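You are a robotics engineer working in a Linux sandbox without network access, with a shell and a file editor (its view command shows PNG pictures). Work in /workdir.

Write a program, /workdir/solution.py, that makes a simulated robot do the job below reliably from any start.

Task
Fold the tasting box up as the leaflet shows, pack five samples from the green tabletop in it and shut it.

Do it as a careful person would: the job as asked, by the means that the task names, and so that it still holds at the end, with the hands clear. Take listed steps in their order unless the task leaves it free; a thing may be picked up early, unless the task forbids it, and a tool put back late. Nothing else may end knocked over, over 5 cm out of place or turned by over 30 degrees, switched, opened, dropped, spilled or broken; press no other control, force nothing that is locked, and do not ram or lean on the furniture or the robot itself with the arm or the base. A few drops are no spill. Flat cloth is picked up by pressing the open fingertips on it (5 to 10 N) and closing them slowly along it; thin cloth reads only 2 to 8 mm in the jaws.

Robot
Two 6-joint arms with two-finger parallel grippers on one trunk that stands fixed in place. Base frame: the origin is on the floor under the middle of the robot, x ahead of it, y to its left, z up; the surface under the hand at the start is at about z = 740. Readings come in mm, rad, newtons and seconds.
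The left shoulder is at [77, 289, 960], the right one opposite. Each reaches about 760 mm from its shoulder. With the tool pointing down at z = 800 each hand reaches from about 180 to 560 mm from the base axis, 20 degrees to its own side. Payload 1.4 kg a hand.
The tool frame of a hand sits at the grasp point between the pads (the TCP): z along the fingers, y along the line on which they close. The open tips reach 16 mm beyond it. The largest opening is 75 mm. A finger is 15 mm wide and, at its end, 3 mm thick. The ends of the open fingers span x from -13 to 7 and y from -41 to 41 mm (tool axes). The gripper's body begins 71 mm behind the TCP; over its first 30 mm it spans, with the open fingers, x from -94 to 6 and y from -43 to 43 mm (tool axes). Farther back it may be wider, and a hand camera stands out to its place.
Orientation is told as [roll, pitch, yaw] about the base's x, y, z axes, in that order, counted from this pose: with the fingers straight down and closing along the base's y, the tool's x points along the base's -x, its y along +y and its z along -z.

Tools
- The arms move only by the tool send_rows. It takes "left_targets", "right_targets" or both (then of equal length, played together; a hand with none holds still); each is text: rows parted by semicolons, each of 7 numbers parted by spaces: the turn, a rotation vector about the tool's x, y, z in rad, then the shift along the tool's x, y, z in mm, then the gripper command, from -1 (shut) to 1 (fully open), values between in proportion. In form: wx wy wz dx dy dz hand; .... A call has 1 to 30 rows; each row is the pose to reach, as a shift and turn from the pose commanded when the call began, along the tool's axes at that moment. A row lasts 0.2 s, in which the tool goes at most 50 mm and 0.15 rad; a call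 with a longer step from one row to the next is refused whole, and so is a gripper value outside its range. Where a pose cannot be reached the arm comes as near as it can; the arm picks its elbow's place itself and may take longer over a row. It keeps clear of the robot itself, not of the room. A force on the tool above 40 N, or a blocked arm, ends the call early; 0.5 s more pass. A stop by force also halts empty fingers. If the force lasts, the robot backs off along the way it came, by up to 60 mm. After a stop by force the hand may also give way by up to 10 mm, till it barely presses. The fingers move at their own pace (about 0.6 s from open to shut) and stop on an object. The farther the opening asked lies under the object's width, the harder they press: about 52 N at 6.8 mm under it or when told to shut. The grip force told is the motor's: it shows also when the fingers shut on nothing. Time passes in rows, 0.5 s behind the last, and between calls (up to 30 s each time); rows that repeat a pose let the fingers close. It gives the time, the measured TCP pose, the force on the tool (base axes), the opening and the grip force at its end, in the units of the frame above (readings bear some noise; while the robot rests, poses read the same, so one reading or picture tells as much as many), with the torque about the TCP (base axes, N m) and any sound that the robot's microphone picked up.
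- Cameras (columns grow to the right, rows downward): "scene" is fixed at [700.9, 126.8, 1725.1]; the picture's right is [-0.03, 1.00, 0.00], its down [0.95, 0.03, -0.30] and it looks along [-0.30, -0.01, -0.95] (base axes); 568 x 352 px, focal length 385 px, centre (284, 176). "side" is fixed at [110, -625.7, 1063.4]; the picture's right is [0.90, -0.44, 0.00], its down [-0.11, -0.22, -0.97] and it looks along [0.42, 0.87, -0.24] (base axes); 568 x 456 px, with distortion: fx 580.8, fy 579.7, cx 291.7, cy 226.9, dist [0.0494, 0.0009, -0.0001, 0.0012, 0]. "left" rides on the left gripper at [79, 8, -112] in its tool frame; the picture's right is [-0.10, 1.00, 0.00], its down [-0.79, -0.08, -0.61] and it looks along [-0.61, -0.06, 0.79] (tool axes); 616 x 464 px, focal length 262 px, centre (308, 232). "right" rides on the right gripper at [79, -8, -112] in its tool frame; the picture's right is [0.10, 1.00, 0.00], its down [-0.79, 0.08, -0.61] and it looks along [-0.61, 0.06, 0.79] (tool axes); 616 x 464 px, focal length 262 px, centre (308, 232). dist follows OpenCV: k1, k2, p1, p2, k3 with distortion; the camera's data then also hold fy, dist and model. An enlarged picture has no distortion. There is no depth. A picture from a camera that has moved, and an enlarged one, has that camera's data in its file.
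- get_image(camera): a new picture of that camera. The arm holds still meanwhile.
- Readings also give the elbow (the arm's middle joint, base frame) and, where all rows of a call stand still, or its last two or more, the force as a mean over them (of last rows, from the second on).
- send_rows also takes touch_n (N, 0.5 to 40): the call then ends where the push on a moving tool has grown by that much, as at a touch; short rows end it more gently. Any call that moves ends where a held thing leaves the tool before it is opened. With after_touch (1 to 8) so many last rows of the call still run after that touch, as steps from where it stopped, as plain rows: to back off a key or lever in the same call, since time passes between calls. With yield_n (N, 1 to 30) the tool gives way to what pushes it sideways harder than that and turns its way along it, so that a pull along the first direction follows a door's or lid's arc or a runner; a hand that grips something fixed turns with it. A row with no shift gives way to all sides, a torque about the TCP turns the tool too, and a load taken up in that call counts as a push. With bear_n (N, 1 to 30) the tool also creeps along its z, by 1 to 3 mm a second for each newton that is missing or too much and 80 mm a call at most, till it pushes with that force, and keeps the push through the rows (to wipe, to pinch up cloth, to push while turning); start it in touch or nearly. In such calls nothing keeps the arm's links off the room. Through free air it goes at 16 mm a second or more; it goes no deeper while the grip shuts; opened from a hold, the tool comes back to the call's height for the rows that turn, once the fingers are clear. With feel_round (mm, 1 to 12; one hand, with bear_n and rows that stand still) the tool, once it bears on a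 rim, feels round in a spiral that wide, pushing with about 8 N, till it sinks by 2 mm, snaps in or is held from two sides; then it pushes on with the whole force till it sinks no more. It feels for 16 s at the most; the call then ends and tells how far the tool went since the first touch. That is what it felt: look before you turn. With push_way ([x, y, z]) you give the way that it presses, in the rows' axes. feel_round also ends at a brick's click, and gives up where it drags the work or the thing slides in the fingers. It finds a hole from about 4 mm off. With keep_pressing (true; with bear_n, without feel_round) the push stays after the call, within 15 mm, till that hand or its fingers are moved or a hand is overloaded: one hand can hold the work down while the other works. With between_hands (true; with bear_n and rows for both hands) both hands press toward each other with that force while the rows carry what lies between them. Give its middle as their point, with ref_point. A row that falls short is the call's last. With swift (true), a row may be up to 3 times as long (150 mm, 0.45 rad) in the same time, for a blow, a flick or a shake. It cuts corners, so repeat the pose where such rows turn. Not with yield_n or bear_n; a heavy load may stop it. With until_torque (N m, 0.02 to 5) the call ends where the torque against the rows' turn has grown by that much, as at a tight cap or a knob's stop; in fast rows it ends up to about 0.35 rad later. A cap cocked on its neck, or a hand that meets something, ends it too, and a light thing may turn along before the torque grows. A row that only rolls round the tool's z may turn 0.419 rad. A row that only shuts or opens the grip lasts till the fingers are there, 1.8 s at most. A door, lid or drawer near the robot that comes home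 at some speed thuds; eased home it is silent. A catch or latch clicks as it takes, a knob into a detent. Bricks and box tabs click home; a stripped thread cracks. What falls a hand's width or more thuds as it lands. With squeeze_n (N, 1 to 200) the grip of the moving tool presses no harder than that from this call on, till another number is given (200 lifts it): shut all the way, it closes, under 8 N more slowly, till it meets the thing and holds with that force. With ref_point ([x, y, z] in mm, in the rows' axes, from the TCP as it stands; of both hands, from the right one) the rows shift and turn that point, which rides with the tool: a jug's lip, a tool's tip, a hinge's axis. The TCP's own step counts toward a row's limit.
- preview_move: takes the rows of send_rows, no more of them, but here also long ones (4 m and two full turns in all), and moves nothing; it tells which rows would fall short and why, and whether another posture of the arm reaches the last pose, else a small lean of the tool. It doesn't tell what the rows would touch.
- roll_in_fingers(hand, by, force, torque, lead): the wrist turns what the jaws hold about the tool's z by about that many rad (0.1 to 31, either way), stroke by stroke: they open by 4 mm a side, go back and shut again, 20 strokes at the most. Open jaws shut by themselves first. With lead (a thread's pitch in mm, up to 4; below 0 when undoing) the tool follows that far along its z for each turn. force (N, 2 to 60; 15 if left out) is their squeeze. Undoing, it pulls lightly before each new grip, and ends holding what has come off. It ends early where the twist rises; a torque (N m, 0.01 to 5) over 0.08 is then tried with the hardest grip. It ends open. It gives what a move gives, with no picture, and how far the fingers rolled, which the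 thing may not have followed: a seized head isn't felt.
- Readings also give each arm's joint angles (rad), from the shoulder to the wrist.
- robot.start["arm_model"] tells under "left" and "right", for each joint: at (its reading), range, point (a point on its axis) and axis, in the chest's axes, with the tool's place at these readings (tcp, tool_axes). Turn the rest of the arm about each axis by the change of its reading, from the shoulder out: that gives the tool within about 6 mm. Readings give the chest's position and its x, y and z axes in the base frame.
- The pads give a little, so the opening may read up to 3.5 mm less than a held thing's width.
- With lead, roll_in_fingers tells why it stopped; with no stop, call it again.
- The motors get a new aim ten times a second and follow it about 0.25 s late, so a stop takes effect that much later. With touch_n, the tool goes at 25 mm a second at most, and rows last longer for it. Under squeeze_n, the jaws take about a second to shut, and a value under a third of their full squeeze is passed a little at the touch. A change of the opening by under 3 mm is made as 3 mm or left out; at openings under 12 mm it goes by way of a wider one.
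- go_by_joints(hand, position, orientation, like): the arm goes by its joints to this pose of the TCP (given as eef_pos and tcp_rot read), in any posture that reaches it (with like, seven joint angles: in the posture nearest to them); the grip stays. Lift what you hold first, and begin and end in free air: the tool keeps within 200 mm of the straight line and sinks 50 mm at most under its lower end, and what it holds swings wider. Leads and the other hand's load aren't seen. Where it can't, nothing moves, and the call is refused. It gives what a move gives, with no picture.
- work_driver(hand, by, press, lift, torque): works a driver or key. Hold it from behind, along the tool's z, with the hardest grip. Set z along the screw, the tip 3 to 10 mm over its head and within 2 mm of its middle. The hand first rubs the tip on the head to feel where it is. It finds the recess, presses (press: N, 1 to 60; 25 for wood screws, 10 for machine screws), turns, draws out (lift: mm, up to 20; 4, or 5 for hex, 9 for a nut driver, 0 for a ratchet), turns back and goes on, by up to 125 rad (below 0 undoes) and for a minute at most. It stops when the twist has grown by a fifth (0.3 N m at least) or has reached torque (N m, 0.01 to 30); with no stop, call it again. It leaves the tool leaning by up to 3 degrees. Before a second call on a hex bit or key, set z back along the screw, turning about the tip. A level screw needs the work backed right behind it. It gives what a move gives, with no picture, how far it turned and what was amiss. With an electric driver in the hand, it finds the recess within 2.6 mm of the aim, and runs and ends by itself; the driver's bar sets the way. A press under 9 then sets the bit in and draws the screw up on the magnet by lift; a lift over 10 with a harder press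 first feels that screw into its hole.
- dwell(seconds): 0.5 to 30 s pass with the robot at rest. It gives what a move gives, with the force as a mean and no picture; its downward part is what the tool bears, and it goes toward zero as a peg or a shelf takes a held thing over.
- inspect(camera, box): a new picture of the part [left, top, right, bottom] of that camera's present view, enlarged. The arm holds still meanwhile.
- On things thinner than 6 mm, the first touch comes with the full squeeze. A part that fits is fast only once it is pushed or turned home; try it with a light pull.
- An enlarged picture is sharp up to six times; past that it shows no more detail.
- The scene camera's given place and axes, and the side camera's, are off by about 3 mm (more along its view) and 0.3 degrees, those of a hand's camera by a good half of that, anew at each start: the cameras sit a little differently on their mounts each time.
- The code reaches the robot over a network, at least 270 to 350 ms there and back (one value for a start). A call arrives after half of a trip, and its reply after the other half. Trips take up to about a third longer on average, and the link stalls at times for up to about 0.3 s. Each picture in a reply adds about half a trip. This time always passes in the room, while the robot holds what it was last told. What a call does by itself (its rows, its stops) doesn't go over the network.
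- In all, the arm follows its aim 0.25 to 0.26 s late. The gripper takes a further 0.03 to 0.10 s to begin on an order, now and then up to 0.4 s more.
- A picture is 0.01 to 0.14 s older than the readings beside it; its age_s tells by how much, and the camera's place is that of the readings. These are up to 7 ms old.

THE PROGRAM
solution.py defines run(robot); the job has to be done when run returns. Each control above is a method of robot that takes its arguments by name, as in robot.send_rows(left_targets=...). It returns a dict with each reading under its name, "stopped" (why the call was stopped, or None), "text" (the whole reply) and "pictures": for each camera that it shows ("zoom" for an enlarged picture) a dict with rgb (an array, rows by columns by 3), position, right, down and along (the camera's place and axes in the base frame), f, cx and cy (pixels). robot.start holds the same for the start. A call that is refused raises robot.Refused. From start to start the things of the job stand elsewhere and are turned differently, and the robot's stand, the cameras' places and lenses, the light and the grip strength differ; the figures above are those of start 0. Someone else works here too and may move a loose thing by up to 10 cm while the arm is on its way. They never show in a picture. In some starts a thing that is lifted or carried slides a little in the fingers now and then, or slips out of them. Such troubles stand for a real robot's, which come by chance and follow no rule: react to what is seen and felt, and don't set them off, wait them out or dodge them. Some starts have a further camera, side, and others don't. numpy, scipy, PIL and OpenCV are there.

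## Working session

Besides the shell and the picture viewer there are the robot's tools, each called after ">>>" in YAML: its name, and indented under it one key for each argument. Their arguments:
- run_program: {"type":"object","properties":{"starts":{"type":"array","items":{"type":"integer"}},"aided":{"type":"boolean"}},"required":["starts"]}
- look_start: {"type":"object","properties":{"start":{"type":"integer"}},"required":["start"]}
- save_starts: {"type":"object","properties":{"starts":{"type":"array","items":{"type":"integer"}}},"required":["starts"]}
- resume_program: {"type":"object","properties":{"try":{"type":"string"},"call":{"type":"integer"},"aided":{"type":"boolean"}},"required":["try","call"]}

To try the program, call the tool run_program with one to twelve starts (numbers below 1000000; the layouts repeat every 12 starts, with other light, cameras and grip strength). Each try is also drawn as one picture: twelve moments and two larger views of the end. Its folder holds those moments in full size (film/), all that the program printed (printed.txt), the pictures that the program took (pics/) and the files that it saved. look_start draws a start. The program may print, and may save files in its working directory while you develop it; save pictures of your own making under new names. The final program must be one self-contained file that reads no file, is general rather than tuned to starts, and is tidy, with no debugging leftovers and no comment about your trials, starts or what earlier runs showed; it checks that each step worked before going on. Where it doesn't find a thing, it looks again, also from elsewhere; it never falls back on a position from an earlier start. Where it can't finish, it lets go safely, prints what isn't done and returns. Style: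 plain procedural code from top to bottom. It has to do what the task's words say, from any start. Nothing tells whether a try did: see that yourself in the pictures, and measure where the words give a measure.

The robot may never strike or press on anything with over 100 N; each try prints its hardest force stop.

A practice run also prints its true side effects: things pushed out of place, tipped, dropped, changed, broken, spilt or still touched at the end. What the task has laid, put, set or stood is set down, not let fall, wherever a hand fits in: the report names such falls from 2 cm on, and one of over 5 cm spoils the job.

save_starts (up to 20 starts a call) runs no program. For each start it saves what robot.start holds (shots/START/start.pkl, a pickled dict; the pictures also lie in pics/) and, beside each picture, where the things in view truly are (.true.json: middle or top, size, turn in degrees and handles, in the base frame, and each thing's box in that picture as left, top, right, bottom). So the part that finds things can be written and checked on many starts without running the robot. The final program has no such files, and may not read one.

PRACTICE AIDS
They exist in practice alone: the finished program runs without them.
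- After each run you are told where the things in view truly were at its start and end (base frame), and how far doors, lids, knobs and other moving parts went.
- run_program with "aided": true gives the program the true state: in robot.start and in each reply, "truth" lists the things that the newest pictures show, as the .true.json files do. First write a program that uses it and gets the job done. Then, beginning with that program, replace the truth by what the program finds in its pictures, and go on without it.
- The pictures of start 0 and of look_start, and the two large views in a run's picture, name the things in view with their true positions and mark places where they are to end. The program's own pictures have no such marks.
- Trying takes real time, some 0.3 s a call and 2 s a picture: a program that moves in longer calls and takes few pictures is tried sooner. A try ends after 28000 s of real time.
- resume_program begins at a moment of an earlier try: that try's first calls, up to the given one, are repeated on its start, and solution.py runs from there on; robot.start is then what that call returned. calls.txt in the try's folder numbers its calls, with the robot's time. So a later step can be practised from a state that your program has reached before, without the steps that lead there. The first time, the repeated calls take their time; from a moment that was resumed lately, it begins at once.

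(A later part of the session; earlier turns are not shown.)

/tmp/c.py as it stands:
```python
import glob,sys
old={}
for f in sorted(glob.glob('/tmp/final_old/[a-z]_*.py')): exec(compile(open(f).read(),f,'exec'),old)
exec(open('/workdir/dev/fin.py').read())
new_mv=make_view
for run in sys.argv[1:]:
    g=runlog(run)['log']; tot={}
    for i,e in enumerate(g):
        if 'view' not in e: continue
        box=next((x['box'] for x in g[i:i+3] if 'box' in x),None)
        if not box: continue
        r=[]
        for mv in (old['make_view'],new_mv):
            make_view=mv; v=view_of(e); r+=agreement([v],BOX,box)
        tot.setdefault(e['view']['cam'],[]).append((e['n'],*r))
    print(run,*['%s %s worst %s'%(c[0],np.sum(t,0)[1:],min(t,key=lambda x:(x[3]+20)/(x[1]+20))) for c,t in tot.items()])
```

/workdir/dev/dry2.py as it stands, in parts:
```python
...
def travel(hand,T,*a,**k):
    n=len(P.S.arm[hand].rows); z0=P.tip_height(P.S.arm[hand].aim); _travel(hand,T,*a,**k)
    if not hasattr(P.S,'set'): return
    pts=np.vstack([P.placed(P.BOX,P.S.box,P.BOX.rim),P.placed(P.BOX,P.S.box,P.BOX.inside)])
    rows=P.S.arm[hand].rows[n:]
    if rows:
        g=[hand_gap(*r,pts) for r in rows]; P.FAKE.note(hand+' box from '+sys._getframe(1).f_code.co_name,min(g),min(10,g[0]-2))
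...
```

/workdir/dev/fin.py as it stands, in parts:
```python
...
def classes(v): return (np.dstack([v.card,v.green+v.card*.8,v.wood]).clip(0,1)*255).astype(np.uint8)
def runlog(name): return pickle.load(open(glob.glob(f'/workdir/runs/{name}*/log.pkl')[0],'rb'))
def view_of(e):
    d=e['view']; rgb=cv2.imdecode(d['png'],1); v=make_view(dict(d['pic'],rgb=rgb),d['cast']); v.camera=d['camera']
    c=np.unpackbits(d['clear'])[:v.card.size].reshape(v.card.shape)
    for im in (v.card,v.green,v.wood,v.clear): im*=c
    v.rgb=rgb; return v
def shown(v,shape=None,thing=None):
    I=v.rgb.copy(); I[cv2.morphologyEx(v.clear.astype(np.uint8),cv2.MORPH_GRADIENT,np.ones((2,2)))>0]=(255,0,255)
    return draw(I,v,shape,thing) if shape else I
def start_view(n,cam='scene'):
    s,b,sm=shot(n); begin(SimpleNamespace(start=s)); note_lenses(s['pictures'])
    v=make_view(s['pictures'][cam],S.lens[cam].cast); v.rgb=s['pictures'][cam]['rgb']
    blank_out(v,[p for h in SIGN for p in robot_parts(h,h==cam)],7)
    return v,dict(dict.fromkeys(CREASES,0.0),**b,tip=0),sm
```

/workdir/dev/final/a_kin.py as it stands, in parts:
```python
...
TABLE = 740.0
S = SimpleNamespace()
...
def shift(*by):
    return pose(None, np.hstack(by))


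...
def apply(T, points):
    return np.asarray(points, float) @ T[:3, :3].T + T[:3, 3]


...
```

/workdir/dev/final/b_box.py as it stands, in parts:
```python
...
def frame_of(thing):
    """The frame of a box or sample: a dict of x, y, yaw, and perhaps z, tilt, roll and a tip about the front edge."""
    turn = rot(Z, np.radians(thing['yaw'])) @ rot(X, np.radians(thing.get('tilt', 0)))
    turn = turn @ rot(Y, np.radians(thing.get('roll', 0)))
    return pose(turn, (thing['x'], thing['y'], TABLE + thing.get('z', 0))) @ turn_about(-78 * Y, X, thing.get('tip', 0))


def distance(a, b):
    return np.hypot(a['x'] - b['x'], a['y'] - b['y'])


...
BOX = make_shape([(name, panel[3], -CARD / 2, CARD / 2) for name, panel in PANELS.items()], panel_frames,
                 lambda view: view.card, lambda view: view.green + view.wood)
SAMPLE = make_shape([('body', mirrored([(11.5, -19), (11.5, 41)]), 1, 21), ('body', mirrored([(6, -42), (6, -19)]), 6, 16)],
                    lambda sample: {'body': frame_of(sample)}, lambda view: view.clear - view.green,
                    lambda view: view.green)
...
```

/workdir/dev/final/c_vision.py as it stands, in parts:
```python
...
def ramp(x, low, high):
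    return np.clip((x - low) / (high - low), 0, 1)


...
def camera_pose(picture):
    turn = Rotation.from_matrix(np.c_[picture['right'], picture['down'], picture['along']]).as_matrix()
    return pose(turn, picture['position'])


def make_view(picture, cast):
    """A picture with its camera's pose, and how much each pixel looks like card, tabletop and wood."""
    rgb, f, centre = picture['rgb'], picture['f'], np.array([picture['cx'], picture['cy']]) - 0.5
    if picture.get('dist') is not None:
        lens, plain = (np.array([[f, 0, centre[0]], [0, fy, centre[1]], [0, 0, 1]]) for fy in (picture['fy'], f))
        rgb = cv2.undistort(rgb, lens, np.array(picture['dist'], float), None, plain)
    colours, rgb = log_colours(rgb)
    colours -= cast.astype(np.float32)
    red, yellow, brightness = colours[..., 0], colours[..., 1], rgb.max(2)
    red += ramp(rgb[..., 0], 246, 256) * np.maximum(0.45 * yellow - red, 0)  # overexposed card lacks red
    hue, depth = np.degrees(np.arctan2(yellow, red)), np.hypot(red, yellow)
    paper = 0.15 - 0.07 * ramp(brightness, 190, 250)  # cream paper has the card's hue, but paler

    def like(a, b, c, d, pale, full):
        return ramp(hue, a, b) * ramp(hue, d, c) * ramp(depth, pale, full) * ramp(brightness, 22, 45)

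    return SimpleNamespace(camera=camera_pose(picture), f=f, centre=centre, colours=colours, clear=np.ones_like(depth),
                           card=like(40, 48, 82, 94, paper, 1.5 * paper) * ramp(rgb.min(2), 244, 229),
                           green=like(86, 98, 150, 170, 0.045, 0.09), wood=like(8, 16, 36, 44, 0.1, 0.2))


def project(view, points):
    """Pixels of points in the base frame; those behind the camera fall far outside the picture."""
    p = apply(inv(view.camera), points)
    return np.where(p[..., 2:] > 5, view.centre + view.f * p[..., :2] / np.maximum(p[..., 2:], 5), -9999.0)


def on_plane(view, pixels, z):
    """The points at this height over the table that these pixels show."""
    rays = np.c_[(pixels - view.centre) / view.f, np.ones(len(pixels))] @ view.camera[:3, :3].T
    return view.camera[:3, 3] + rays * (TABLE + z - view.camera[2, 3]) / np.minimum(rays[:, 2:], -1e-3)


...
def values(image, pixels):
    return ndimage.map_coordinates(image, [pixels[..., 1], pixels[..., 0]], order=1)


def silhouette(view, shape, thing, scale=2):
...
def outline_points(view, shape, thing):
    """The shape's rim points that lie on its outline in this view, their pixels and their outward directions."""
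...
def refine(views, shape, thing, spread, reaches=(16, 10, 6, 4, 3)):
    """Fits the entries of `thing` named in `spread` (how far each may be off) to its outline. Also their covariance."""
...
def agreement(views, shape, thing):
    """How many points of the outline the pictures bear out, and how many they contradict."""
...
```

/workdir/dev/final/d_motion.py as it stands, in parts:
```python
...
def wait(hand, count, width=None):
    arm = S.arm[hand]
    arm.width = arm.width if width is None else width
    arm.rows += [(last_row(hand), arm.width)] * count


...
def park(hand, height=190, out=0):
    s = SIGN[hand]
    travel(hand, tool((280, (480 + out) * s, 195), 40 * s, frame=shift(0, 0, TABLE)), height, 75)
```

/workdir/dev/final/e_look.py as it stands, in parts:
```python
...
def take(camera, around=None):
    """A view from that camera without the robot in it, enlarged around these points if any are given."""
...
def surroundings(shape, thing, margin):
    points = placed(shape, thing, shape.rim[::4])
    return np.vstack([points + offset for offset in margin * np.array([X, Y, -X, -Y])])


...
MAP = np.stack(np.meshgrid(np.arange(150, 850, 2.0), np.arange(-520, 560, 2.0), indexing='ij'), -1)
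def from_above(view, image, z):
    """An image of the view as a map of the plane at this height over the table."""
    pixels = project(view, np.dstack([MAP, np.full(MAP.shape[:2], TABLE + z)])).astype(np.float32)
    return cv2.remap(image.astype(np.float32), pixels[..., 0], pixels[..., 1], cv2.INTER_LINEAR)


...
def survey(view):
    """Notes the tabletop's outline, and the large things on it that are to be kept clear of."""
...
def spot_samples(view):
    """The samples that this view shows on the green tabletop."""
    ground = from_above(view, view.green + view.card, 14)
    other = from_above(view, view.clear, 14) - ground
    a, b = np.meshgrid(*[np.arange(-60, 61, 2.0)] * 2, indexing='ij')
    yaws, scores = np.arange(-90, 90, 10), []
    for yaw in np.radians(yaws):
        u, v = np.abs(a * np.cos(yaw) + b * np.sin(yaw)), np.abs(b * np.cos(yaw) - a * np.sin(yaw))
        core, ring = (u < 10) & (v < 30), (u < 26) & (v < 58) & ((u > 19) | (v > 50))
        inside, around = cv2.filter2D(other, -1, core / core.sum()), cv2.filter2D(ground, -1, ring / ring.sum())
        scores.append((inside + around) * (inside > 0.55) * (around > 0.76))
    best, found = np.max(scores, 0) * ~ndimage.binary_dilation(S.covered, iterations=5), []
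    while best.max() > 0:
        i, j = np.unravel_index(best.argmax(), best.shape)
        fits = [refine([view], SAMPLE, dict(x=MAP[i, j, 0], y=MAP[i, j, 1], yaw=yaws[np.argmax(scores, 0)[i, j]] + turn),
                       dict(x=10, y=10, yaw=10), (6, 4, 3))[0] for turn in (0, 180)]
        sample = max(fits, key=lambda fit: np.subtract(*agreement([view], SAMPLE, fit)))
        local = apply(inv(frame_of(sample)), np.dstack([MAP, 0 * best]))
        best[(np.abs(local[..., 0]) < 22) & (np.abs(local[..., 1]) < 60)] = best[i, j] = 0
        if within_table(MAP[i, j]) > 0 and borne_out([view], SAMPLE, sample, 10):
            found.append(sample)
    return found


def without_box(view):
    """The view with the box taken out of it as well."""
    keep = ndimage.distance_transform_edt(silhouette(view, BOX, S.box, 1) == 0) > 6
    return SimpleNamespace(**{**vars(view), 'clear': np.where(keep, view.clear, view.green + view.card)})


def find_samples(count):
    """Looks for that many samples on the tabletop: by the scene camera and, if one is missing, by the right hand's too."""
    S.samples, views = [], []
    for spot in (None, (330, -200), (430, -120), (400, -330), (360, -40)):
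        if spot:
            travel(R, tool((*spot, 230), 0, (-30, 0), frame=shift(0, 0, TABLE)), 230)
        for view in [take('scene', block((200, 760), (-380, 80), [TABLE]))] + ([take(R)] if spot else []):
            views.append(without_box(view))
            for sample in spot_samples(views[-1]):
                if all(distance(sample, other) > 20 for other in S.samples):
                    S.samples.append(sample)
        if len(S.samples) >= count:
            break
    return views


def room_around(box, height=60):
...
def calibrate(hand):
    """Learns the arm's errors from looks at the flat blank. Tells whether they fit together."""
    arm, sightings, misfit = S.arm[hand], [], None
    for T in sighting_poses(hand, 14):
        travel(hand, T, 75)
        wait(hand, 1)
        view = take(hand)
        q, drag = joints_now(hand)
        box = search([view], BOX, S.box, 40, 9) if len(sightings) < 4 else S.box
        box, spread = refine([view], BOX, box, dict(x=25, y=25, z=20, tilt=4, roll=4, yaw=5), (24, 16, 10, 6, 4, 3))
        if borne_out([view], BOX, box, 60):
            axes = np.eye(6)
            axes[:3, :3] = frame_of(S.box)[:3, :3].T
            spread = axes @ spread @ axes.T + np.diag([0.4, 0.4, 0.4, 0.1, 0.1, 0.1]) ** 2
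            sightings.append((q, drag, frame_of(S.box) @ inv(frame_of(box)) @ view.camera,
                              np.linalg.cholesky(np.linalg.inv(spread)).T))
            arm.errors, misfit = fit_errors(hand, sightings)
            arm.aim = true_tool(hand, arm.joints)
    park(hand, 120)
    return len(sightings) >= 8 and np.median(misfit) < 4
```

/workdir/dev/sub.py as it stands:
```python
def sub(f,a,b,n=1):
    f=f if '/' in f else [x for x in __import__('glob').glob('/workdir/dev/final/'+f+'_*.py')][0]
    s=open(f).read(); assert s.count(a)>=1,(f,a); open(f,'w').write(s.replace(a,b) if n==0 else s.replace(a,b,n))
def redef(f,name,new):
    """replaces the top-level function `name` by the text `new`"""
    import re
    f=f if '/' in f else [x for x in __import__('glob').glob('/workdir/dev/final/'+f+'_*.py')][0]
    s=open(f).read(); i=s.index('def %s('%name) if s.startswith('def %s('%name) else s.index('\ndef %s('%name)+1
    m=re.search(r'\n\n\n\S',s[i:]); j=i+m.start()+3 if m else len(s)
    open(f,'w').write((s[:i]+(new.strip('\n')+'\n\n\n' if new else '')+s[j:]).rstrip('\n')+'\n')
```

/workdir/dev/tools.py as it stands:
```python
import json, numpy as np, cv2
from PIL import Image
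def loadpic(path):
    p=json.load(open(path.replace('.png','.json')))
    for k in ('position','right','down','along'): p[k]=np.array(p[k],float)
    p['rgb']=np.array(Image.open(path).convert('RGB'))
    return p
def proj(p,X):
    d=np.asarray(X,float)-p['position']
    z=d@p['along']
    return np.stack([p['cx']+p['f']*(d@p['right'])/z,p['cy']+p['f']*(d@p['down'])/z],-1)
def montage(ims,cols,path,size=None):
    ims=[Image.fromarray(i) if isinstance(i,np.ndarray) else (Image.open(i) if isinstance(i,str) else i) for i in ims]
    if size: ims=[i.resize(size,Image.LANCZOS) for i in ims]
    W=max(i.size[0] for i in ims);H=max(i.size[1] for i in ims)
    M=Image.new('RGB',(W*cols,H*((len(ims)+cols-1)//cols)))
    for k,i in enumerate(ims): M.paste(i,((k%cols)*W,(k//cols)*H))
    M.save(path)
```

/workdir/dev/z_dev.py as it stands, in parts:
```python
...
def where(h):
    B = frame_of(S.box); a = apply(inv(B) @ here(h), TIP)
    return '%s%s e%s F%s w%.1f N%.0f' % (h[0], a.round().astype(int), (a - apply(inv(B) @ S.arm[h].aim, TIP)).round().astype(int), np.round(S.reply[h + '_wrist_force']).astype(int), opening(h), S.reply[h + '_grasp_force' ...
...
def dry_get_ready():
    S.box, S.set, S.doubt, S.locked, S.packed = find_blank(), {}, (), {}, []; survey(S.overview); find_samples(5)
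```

View /tmp/m.png

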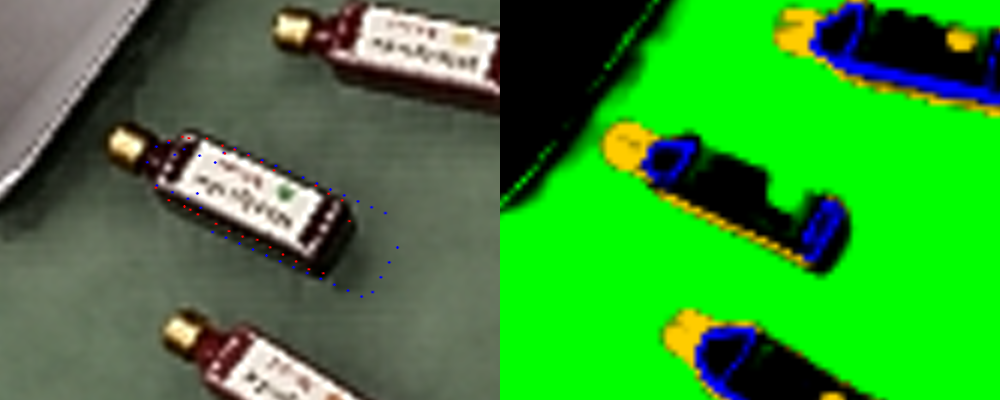

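```bash
cd /workdir; cat > /tmp/a.py <<'E'
exec(open('/workdir/dev/fin.py').read())
import os
N=sorted(int(x) for x in os.listdir('/workdir/shots'))[int(sys.argv[1])::2]
tot=miss=false=0; ratios=[]
for n in N:
    v,tb,sm=start_view(n)
    b=refine([v], BOX, tb, dict(x=20, y=20, z=15, yaw=6), (8, 5, 3, 3))[0]; v.camera=shift(0,0,-b.pop('z'))@v.camera
    d=np.array([b['x']-tb['x'],b['y']-tb['y']]); S.box=b; survey(v)
    f=spot_samples(without_box(v)); P=np.array([[a['x'],a['y']] for a in f]).reshape(-1,2)-d
    T=np.array(sm)[:,:2]
    for t in sm:
        s=dict(x=t[0]+d[0],y=t[1]+d[1],yaw=t[2]+90); px=project(v,surroundings(SAMPLE,s,15))
        if values(v.clear,px).min()<1: continue
        tot+=1; e=np.linalg.norm(P-t[:2],axis=1).min(initial=999)
        if e>9: miss+=1; print(n,'miss',t,round(e))
    for p,a in zip(P,f):
        if np.linalg.norm(T-p,axis=1).min()>15: false+=1; print(n,'false',p)
        g=agreement([v],SAMPLE,a); ratios.append(g[1]/g[0])
print(tot,miss,false,np.percentile(ratios,[50,90,99,100]))
E
(python3 /tmp/a.py 0 & python3 /tmp/a.py 1; wait) | tail -30
cat > /tmp/e.py <<'E'
exec(open('/workdir/dev/sub.py').read())
sub('e',"""        fits = [refine([view], SAMPLE, dict(x=MAP[i, j, 0], y=MAP[i, j, 1], yaw=yaws[np.argmax(scores, 0)[i, j]] + turn),
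                       dict(x=10, y=10, yaw=10), (6, 4, 3))[0] for turn in (0, 180)]
""","""        bodies = [dict(x=MAP[i, j, 0], y=MAP[i, j, 1], yaw=yaws[np.argmax(scores, 0)[i, j]] + turn) for turn in (0, 180)]
        fits = [refine([view], SAMPLE, {**body, **dict(zip('xy', apply(frame_of(body), (0, -toward_cap, 0))))},
                       dict(x=10, y=10, yaw=10), (6, 4, 3))[0] for body in bodies for toward_cap in (2, 10)]
""")
E
python3 /tmp/e.py; echo NEW; (python3 /tmp/a.py 0 & python3 /tmp/a.py 1; wait) | tail -30
```

```text
152 miss (577.0, -328.0, -118.0) 10
154 miss (616.0, -125.0, -87.0) 12
166 miss (669.0, -68.0, -97.0) 16
166 false [668.62 -51.81]
166 false [824.33 370.99]
187 9 10 [0.03 0.11 0.18 0.22]
6 miss (435.0, -125.0, -100.0) 9
10 false [821.24 371.71]
22 miss (616.0, -125.0, -87.0) 9
34 false [819.8  369.62]
101 miss (535.0, -242.0, -89.0) 9
107 miss (377.0, -121.0, -103.0) 9
109 false [ 567.13 -240.7 ]
111 false [829.17 398.24]
111 false [817.67 339.09]
113 miss (535.0, -242.0, -89.0) 9
119 miss (440.0, -89.0, -99.0) 10
121 miss (337.0, -111.0, -96.0) 10
125 false [ 415.59 -136.79]
135 false [832.07 395.65]
135 false [816.21 332.68]
155 miss (314.0, -92.0, -101.0) 11
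159 miss (406.0, -59.0, -86.0) 9
159 miss (486.0, -72.0, -96.0) 10
159 miss (719.0, 3.0, -88.0) 10
159 false [830.6  400.93]
159 false [821.71 341.63]
161 miss (535.0, -242.0, -89.0) 13
163 false [ 473.72 -285.82]
196 12 11 [0.03 0.1  0.17 0.2 ]
NEW
27 false [829.72 401.14]
106 false [819.44 370.52]
106 false [837.99 366.26]
118 false [834.   385.95]
130 false [821.01 365.62]
138 false [671.56 303.72]
140 miss (462.0, -241.0, -93.0) 53
142 false [826.83 376.94]
150 miss (646.0, -100.0, -72.0) 77
152 miss (510.0, -228.0, -93.0) 12
152 miss (577.0, -328.0, -118.0) 10
166 miss (554.0, -96.0, -76.0) 13
166 false [824.59 372.3 ]
187 7 10 [0.03 0.11 0.19 0.21]
10 false [820.89 370.81]
34 false [819.69 369.36]
109 false [ 564.36 -233.83]
111 false [827.81 394.9 ]
111 false [819.06 347.44]
125 false [ 414.45 -137.  ]
127 false [ 482.73 -286.68]
135 false [831.99 395.29]
135 false [822.14 344.44]
149 miss (535.0, -242.0, -89.0) 77
155 miss (377.0, -121.0, -103.0) 11
159 miss (406.0, -59.0, -86.0) 10
159 false [831.04 401.91]
159 false [821.39 334.54]
163 false [ 474.2  -283.91]
196 3 12 [0.02 0.09 0.17 0.18]
```

```bash
cd /workdir; cat > /tmp/b.py <<'E'
exec(open('/workdir/dev/fin.py').read())
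T=[]
for n,p in ((138,(671,303)),(109,(564,-233)),(125,(414,-137)),(127,(482,-286)),(163,(474,-284)),(140,(462,-241)),(150,(646,-100)),(149,(535,-242)),(111,(827,394)),(10,(820,370))):
    v,tb,sm=start_view(n)
    b=refine([v], BOX, tb, dict(x=20, y=20, z=15, yaw=6), (8, 5, 3, 3))[0]; v.camera=shift(0,0,-b.pop('z'))@v.camera
    S.box=b; survey(v); f=spot_samples(without_box(v))
    I=shown(v); x,y=project(v,np.array([[*p,750.]]))[0]
    J=cv2.resize(I,None,fx=3,fy=3,interpolation=cv2.INTER_CUBIC)
    for a in f:
        for q in outline_points(v,SAMPLE,a)[1]: cv2.circle(J,tuple(int((c+.5)*3) for c in q),1,(0,0,255),-1)
    C=cv2.resize(classes(v),None,fx=3,fy=3)
    K=np.vstack([cv2.getRectSubPix(A,(300,240),(x*3,y*3)) for A in (J,C)]); cv2.putText(K,str(n),(5,20),0,.7,(0,255,255),2); T.append(K)
cv2.imwrite('/tmp/m.png',np.vstack([np.hstack(T[:5]),np.hstack(T[5:])])[...,::-1])
E
python3 /tmp/b.py
```

```text
(no output)
```

View /tmp/m.png

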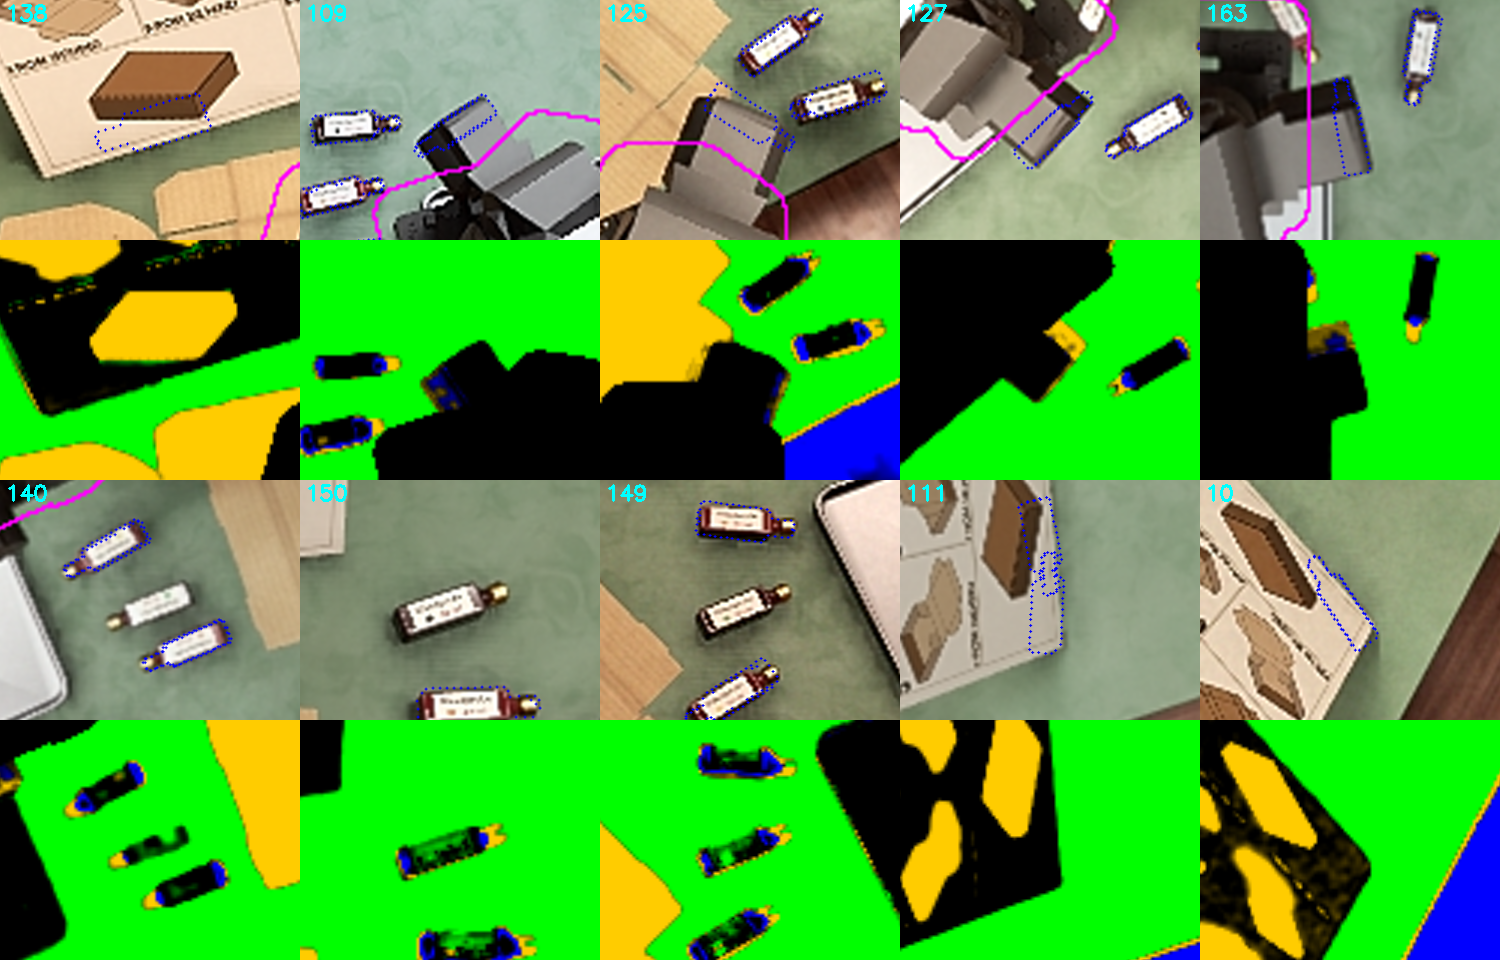

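```bash
cd /workdir; cat > /tmp/e.py <<'E'
exec(open('/workdir/dev/sub.py').read())
sub('c',"""    return SimpleNamespace(camera=camera_pose(picture), f=f, centre=centre, colours=colours, clear=np.ones_like(depth),
                           card=like(40, 48, 82, 94, paper, 1.5 * paper) * ramp(rgb.min(2), 244, 229),
                           green=like(86, 98, 150, 170, 0.045, 0.09), wood=like(8, 16, 36, 44, 0.1, 0.2))
""","""    green = like(86, 98, 150, 170, 0.045, 0.09)
    around = (cv2.blur(green * depth, (51, 51)) + 1e-4) / (cv2.blur(green, (51, 51)) + 1e-3)
    return SimpleNamespace(camera=camera_pose(picture), f=f, centre=centre, colours=colours, clear=np.ones_like(depth),
                           card=like(40, 48, 82, 94, paper, 1.5 * paper) * ramp(rgb.min(2), 244, 229),
                           green=green * ramp(depth / around, 0.4, 0.65), wood=like(8, 16, 36, 44, 0.1, 0.2))
""")
sub('e',"    ground = from_above(view, view.green + view.card, 14)\n","    ground = from_above(view, view.green, 14)\n")
sub('e',"""        bodies = [dict(x=MAP[i, j, 0], y=MAP[i, j, 1], yaw=yaws[np.argmax(scores, 0)[i, j]] + turn) for turn in (0, 180)]
        fits = [refine([view], SAMPLE, {**body, **dict(zip('xy', apply(frame_of(body), (0, -toward_cap, 0))))},
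                       dict(x=10, y=10, yaw=10), (6, 4, 3))[0] for body in bodies for toward_cap in (2, 10)]
""","""        bodies = [dict(x=MAP[i, j, 0], y=MAP[i, j, 1], yaw=yaws[np.argmax(scores, 0)[i, j]] + turn) for turn in (0, 180)]
        fits = [refine([view], SAMPLE, {**body, **dict(zip('xy', apply(frame_of(body), (0, -toward_cap, 0))))},
                       dict(x=10, y=10, yaw=10), (6, 4, 3))[0] for body in bodies for toward_cap in (2, 10)]
""")
redef('e','without_box','''
def without_box(view):
    """The view with the box taken for tabletop."""
    box = ndimage.distance_transform_edt(silhouette(view, BOX, S.box, 1) == 0) < 6
    green = view.green + box * view.card
    return SimpleNamespace(**{**vars(view), 'green': green, 'clear': np.where(box, green, view.clear)})
''')
E
python3 /tmp/e.py;  (python3 /tmp/a.py 0 & python3 /tmp/a.py 1; wait) | tail -30; (python3 /tmp/c.py 062_start25 062_start27 062_start31 062_start34 &  python3 /tmp/c.py 062_start35 061_start13 061_start21 061_start23; wait)
```

```text
33 miss (431.0, -176.0, -74.0) 9
106 false [853.26 398.23]
118 false [833.25 383.51]
152 miss (510.0, -228.0, -93.0) 10
166 miss (472.0, -94.0, -104.0) 11
187 3 2 [0.02 0.08 0.13 0.15]
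12 miss (363.0, -113.0, -84.0) 11
101 miss (535.0, -242.0, -89.0) 9
155 miss (239.0, -81.0, -101.0) 11
159 miss (486.0, -72.0, -96.0) 10
159 miss (719.0, 3.0, -88.0) 10
196 5 0 [0.02 0.07 0.12 0.16]
062_start35 l [2570  131 2570  120] worst (69, 127, 2, 127, 2) s [29147   328 29144   304] worst (70, 421, 7, 419, 3) r [1958  841 1957  809] worst (220, 101, 14, 100, 7)
061_start13 l [3507   57 3506   55] worst (285, 43, 5, 42, 3) s [12693    91 12675    76] worst (185, 233, 6, 230, 4) r [1042   53 1042   42] worst (254, 118, 8, 118, 5)
061_start21 l [3484  154 3481  137] worst (295, 58, 10, 55, 4) s [15019   186 15011   183] worst (410, 156, 12, 154, 12) r [822 109 822  78] worst (261, 77, 33, 77, 32)
061_start23 l [2643  119 2639  110] worst (253, 17, 25, 15, 21) s [17068   196 17067   173] worst (228, 395, 1, 394, 0) r [718 264 718 239] worst (224, 120, 4, 120, 1)
062_start25 l [3913   70 3910   67] worst (353, 87, 12, 85, 12) s [31440   244 31436   220] worst (194, 241, 0, 240, 0) r [2028  777 2028  771] worst (285, 120, 12, 120, 10)
062_start27 l [3631   99 3630   98] worst (272, 91, 5, 90, 5) s [23175   118 23163   106] worst (159, 351, 1, 347, 0) r [1130   47 1126   45] worst (260, 152, 8, 150, 7)
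062_start31 l [2412  265 2414  249] worst (255, 97, 2, 96, 1) s [10967   182 10931    84] worst (83, 301, 15, 293, 14) r [329  57 328  26] worst (262, 109, 12, 108, 10)
062_start34 l [3085  156 3081  149] worst (296, 3, 80, 0, 79) s [26150   524 26145   343] worst (231, 375, 4, 372, 4) r [1477   48 1474   44] worst (227, 134, 3, 131, 1)
```

```bash
cd /workdir; cat > /tmp/e.py <<'E'
exec(open('/workdir/dev/sub.py').read())
sub('e',"""        inside, around = cv2.filter2D(other, -1, core / core.sum()), cv2.filter2D(ground, -1, ring / ring.sum())
""","""        inside, around = (cv2.filter2D(image, -1, part / part.sum(), borderType=cv2.BORDER_CONSTANT)
                          for image, part in ((other, core), (ground, ring)))
""")
sub('e',"""            break
    return views
""","""            break
    if spot:
        park(R)
    return views
""")
sub('e',"distance(sample, other) > 20 for","distance(sample, other) > 23 for")
sub('i',"""    survey(S.overview)
    find_samples(5)
""","""    survey(S.overview)
""")
sub('e',"""        travel(hand, T, 75)
        wait(hand, 1)
        view = take(hand)
""","""        try:
            travel(hand, T, 75)
            wait(hand, 1)
            view = take(hand)
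        except Halted:
            continue
""")
E
python3 /tmp/e.py; grep -n "S.samples" dev/final/[fg]_*.py; sed -n '/^def persist/,/^def /p;/^def let_go/,/^def /p' dev/final/f_fold.py; for s in 25 27 28 29 30 34 35 36; do echo "== $s"; grep -E "STAGED|UNREACH|in tray|STOP|dislodged|samples \[" runs/062_start$s/verb.txt | awk '$1>0' | sed -n '/STAGED/,$p' | sed -E 's/\| TRUE \[\([^)]*\)\] //; s/\(array.*//' | cut -c1-210 | head -7; done
```

```text
def let_go():
    """Drops what is queued, stops pushing, opens the jaws and draws the hands up, clear of the work and each other."""
    for hand, arm in S.arm.items():
        if arm.rows:
            forget_rows(hand)
    for hand in (R, L):
        for aside in (0, 0, 25, 40):
            arm = S.arm[hand]
            try:
                if hand == R and S.picked is not None:
                    put_back()
                if hand == R and S.grip is not None:
                    release_tray()
                elif tip_height(here(hand)) < 170 or arm.width < 10 or aside:
                    glide(hand, shift(0, aside * SIGN[hand], 0) @ arm.aim, rows=2)
                    wait(hand, 3, min(75, opening(hand) + 22))
                    if reachable(hand, arm.aim @ shift(0, 0, -45), 0):
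                        glide(hand, arm.aim @ shift(0, 0, -45), 15)
                    rise(hand, 110)
                play(200)
                break
            except Halted:
                forget_rows(hand)
                S.grip = None if hand == R else S.grip


def persist(what, is_done, action, tries=4):
def persist(what, is_done, action, tries=4):
    """Repeats an action till it has worked."""
    for _ in range(tries):
        if is_done():
            return
        try:
            action()
        except Halted as why:
            print(f'{what}: {why}; looking again')
            let_go()
            look(unsure=S.doubt)
    if not is_done():
        raise Stuck(what)


def holds_card(hand):
== 25
1014 STAGED 0 [(480, 81, 754, -91), (425, 85, 754, -98), (459, -127, 751, -95), (523, -116, 751, -88), (586, -145, 751, -96)]
1030 samples [[525, -115, 2], [586, -143, -5], [462, -125, -3], [706, -7, 191], [689, 53, 0]]
1150 samples [[697, 55, 184]]
1174 samples []
1178 #471 in tray False [62, 33, 4, -25] [] [(484, 81, 754, -89), (430, 86, 754, -91), (460, 88, 755, -88), (434, 92, 776, -81), (393, 80, 754, -89)]
1194 samples [[692, 57, 184], [687, 79, 17]]
1203 #483 send_rows STOP stopped in row 9 (right hand): the arm was blocked; the commanded pose is now the measured one {'stopped in row 9 (right hand)': 'the arm was blocked; the commanded pose is now the meas
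== 27
 957 STAGED 2 [(480, 90, 754, -93), (436, 105, 754, 89), (719, 3, 751, -88), (596, -65, 751, -109), (535, -68, 751, -94)]
 969 samples [[722, 3, 2], [599, -65, -18], [537, -67, 1], [779, 151, -1], [770, 114, -23]]
1043 #404 send_rows STOP stopped in row 4 (right hand): the arm was blocked (hand on something outside); the commanded pose is now the measured one {'stopped in row 4 (right hand)': 'the arm was blocked (hand o
1068 samples [[645, -27, 1], [780, 148, 0], [771, 114, -22]]
1104 samples [[558, -66, 2], [777, 145, -16]]
1146 samples [[782, 151, -1], [774, 116, -23]]
== 28
 950 STAGED 2 [(483, 95, 754, -92), (436, 51, 779, -80), (412, -264, 751, -92), (540, -306, 751, -108), (471, -257, 751, -91)]
 975 samples [[539, -307, -17], [471, -258, -2], [412, -265, -2]]
 980 #375 in tray False [62] [[539, -307, -17], [471, -258, -2], [412, -265, -2]] [(483, 95, 754, -92), (436, 51, 779, -80), (412, -264, 751, -92), (540, -306, 751, -108), (471, -257, 751, -91)]
1090 samples []
1094 #434 in tray True [62, 33, 4, -25, np.float64(-24.29096874373414)] [] [(487, 80, 754, -91), (383, 46, 755, 168), (446, 87, 754, -94), (439, 81, 776, -83), (399, 85, 766, -87)]
== 29
 871 STAGED 0 [(486, 72, 754, -92), (438, 83, 754, -81), (535, -242, 751, -89), (606, -278, 751, -116), (710, -226, 751, -119)]
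 883 samples [[706, -215, -29], [605, -267, -25], [533, -233, 1], [637, 330, -59]]
 956 samples [[706, -215, -30], [736, -24, -13], [738, 22, 189]]
 997 samples [[608, -225, -26], [735, -33, -16], [741, 7, 183]]
1044 #399 send_rows STOP stopped in row 4 (right hand): the arm was blocked (hand on something outside); the commanded pose is now the measured one {'stopped in row 4 (right hand)': 'the arm was blocked (hand o
1056 #406 send_rows STOP stopped in row 9 (right hand): the arm was blocked; the commanded pose is now the measured one {'stopped in row 9 (right hand)': 'the arm was blocked; the commanded pose is now the meas
1072 #414 send_rows STOP stopped in row 4 (right hand): the arm was blocked (hand on something outside); the commanded pose is now the measured one {'stopped in row 4 (right hand)': 'the arm was blocked (hand o
== 30
 984 STAGED 2 [(486, 110, 754, -90), (441, 62, 780, -84), (509, -81, 751, -97), (646, -100, 751, -72), (570, -114, 751, -87)]
 995 samples [[638, -99, 18], [564, -111, 1], [504, -80, -11], [684, 75, 184], [675, 97, 1]]
1041 samples [[604, -185, 0], [638, -99, 18], [672, 98, 2]]
1090 samples [[638, -99, 18], [675, 64, -5], [669, 103, 200]]
1108 samples [[638, -99, 18], [684, 70, 184]]
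1127 samples [[638, -99, 19], [677, 71, -5], [672, 109, 200]]
1159 samples [[554, -124, 15], [676, 73, -5], [670, 107, 199]]
== 34
 890 STAGED 2 [(471, 88, 754, -92), (416, 107, 754, 98), (554, -96, 751, -76), (669, -68, 751, -97), (616, -125, 751, -87)]
 902 samples [[677, -71, -6], [623, -127, 2], [562, -101, 14], [830, 370, 161]]
 998 samples [[589, -102, 176], [827, 370, 160], [739, 90, -25]]
1018 samples [[589, -102, 176], [829, 372, 161]]
1063 samples [[830, 367, 161]]
1074 samples [[830, 372, 161], [741, 91, -25]]
== 35
 880 STAGED 2 [(484, 84, 754, -93), (444, 35, 784, -89), (547, -116, 751, -121), (440, -89, 751, -99), (377, -121, 751, -103)]
 906 samples [[548, -119, -31], [442, -91, -9], [380, -123, -9]]
 910 #335 in tray False [62] [[548, -119, -31], [442, -91, -9], [380, -123, -9]] [(484, 84, 754, -93), (444, 35, 784, -89), (547, -116, 751, -121), (440, -89, 751, -99), (377, -121, 751, -103)]
1018 samples []
1022 #393 in tray False [62, 33, 4, -25] [] [(486, 84, 754, -92), (443, 127, 754, 115), (465, 93, 776, -89), (398, 88, 755, -84), (398, 99, 779, -94)]
1053 samples []
1057 #412 in tray False [62, 33, 4, -25] [] [(486, 84, 754, -92), (443, 127, 754, 115), (465, 93, 776, -89), (398, 88, 755, -84), (398, 99, 779, -94)]
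== 36
 863 STAGED 1 [(487, 81, 754, -90), (454, -41, 751, -105), (502, -109, 751, -87), (621, -152, 751, -75), (547, -97, 751, -93)]
 869 samples [[544, -99, -3], [618, -153, 10], [499, -111, 2], [452, -43, -17]]
 944 samples [[496, -84, -2], [618, -153, 10]]
1002 STAGED 4 [(491, 82, 754, -87), (463, 85, 754, -81), (435, 87, 754, -82), (399, 83, 754, -89), (353, 81, 754, -88)]
1021 samples [[735, 24, -1]]
1028 UNREACHABLE right drag 1790 pack_one 1882 [750.  30. 776.] 
```

```bash
cd /workdir; cat > /tmp/a.py <<'E'
exec(open('/workdir/dev/fin.py').read())
for s in sys.argv[1:]:
    d=runlog('062_start'+s); g=d['log']; st=[c for c in d['snap'] if c['tag']=='pack_samples'][0]; vars(S).update(st['state'])
    out=[]
    for i,e in enumerate(g):
        if e['n']>st['n'] and 'view' in e and not any('box' in x for x in g[i:i+1]) and len(out)<9:
            v=view_of(e); S.box=e['view']['box']
            if e['view']['cam']=='scene' and abs(on_plane(v,np.array([[284,176.]]),0)[0,1]-S.box['y'])<120: continue
            if e['view']['cam']=='right' and v.camera[2,3]<TABLE+260: continue
            t=next((x['r']['truth'] for x in g[i::-1] if x['r'].get('truth')),[]); T=np.array([x['centre'][:2] for x in t if x['name']=='sample']).reshape(-1,2)
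            f=spot_samples(without_box(v)); out.append('%d%s:%d%s'%(e['n'],e['view']['cam'][0],len(f),''.join(' FALSE%s'%[round(a['x']),round(a['y'])] for a in f if np.linalg.norm(T-(a['x'],a['y']),axis=1).min(initial=99)>20)))
    print(s,*out)
E
(python3 /tmp/a.py 25 27 28 29 & python3 /tmp/a.py 30 34 35 36; wait); cat > /tmp/b.py <<'E'
exec(open('/workdir/dev/fin.py').read())
T=[]
for s,n in (('28',375),('35',335),('25',471),('28',434),('35',393)):
    e=[e for e in runlog('062_start'+s)['log'] if e['n']==n][0]; v=view_of(e)
    T.append(np.vstack([shown(v)[:300,100:520],classes(v)[:300,100:520]]))
cv2.imwrite('/tmp/m.png',np.hstack(T[:4])[...,::-1])
E
python3 /tmp/b.py
```

```text
30 358s:5 381s:3 383s:3 384r:3 405s:2 407s:2 408r:4 428s:1 430s:1
34 335r:2 383r:1 394r:1 417r:0 424r:0
35 298s:5 321s:3 323s:3 324r:3 326s:2 327r:1 329s:3 330r:0 332s:3
36 385r:0 388r:0 391r:0
25 366s:5 388s:3 390s:3 391r:3 393s:0 394r:3 450s:0 452s:0 453r:0
27 340s:5 365s:3 367s:3 368r:2 414s:1 416s:1 417r:2 433s:1 435s:1
28 338s:5 361s:3 363s:0 364r:6 366s:0 367r:2 369s:2 370r:2 372s:2
29 295s:5 317s:3 319s:3 320r:8 349s:1 351s:1 352r:1 354s:1 355r:1
```

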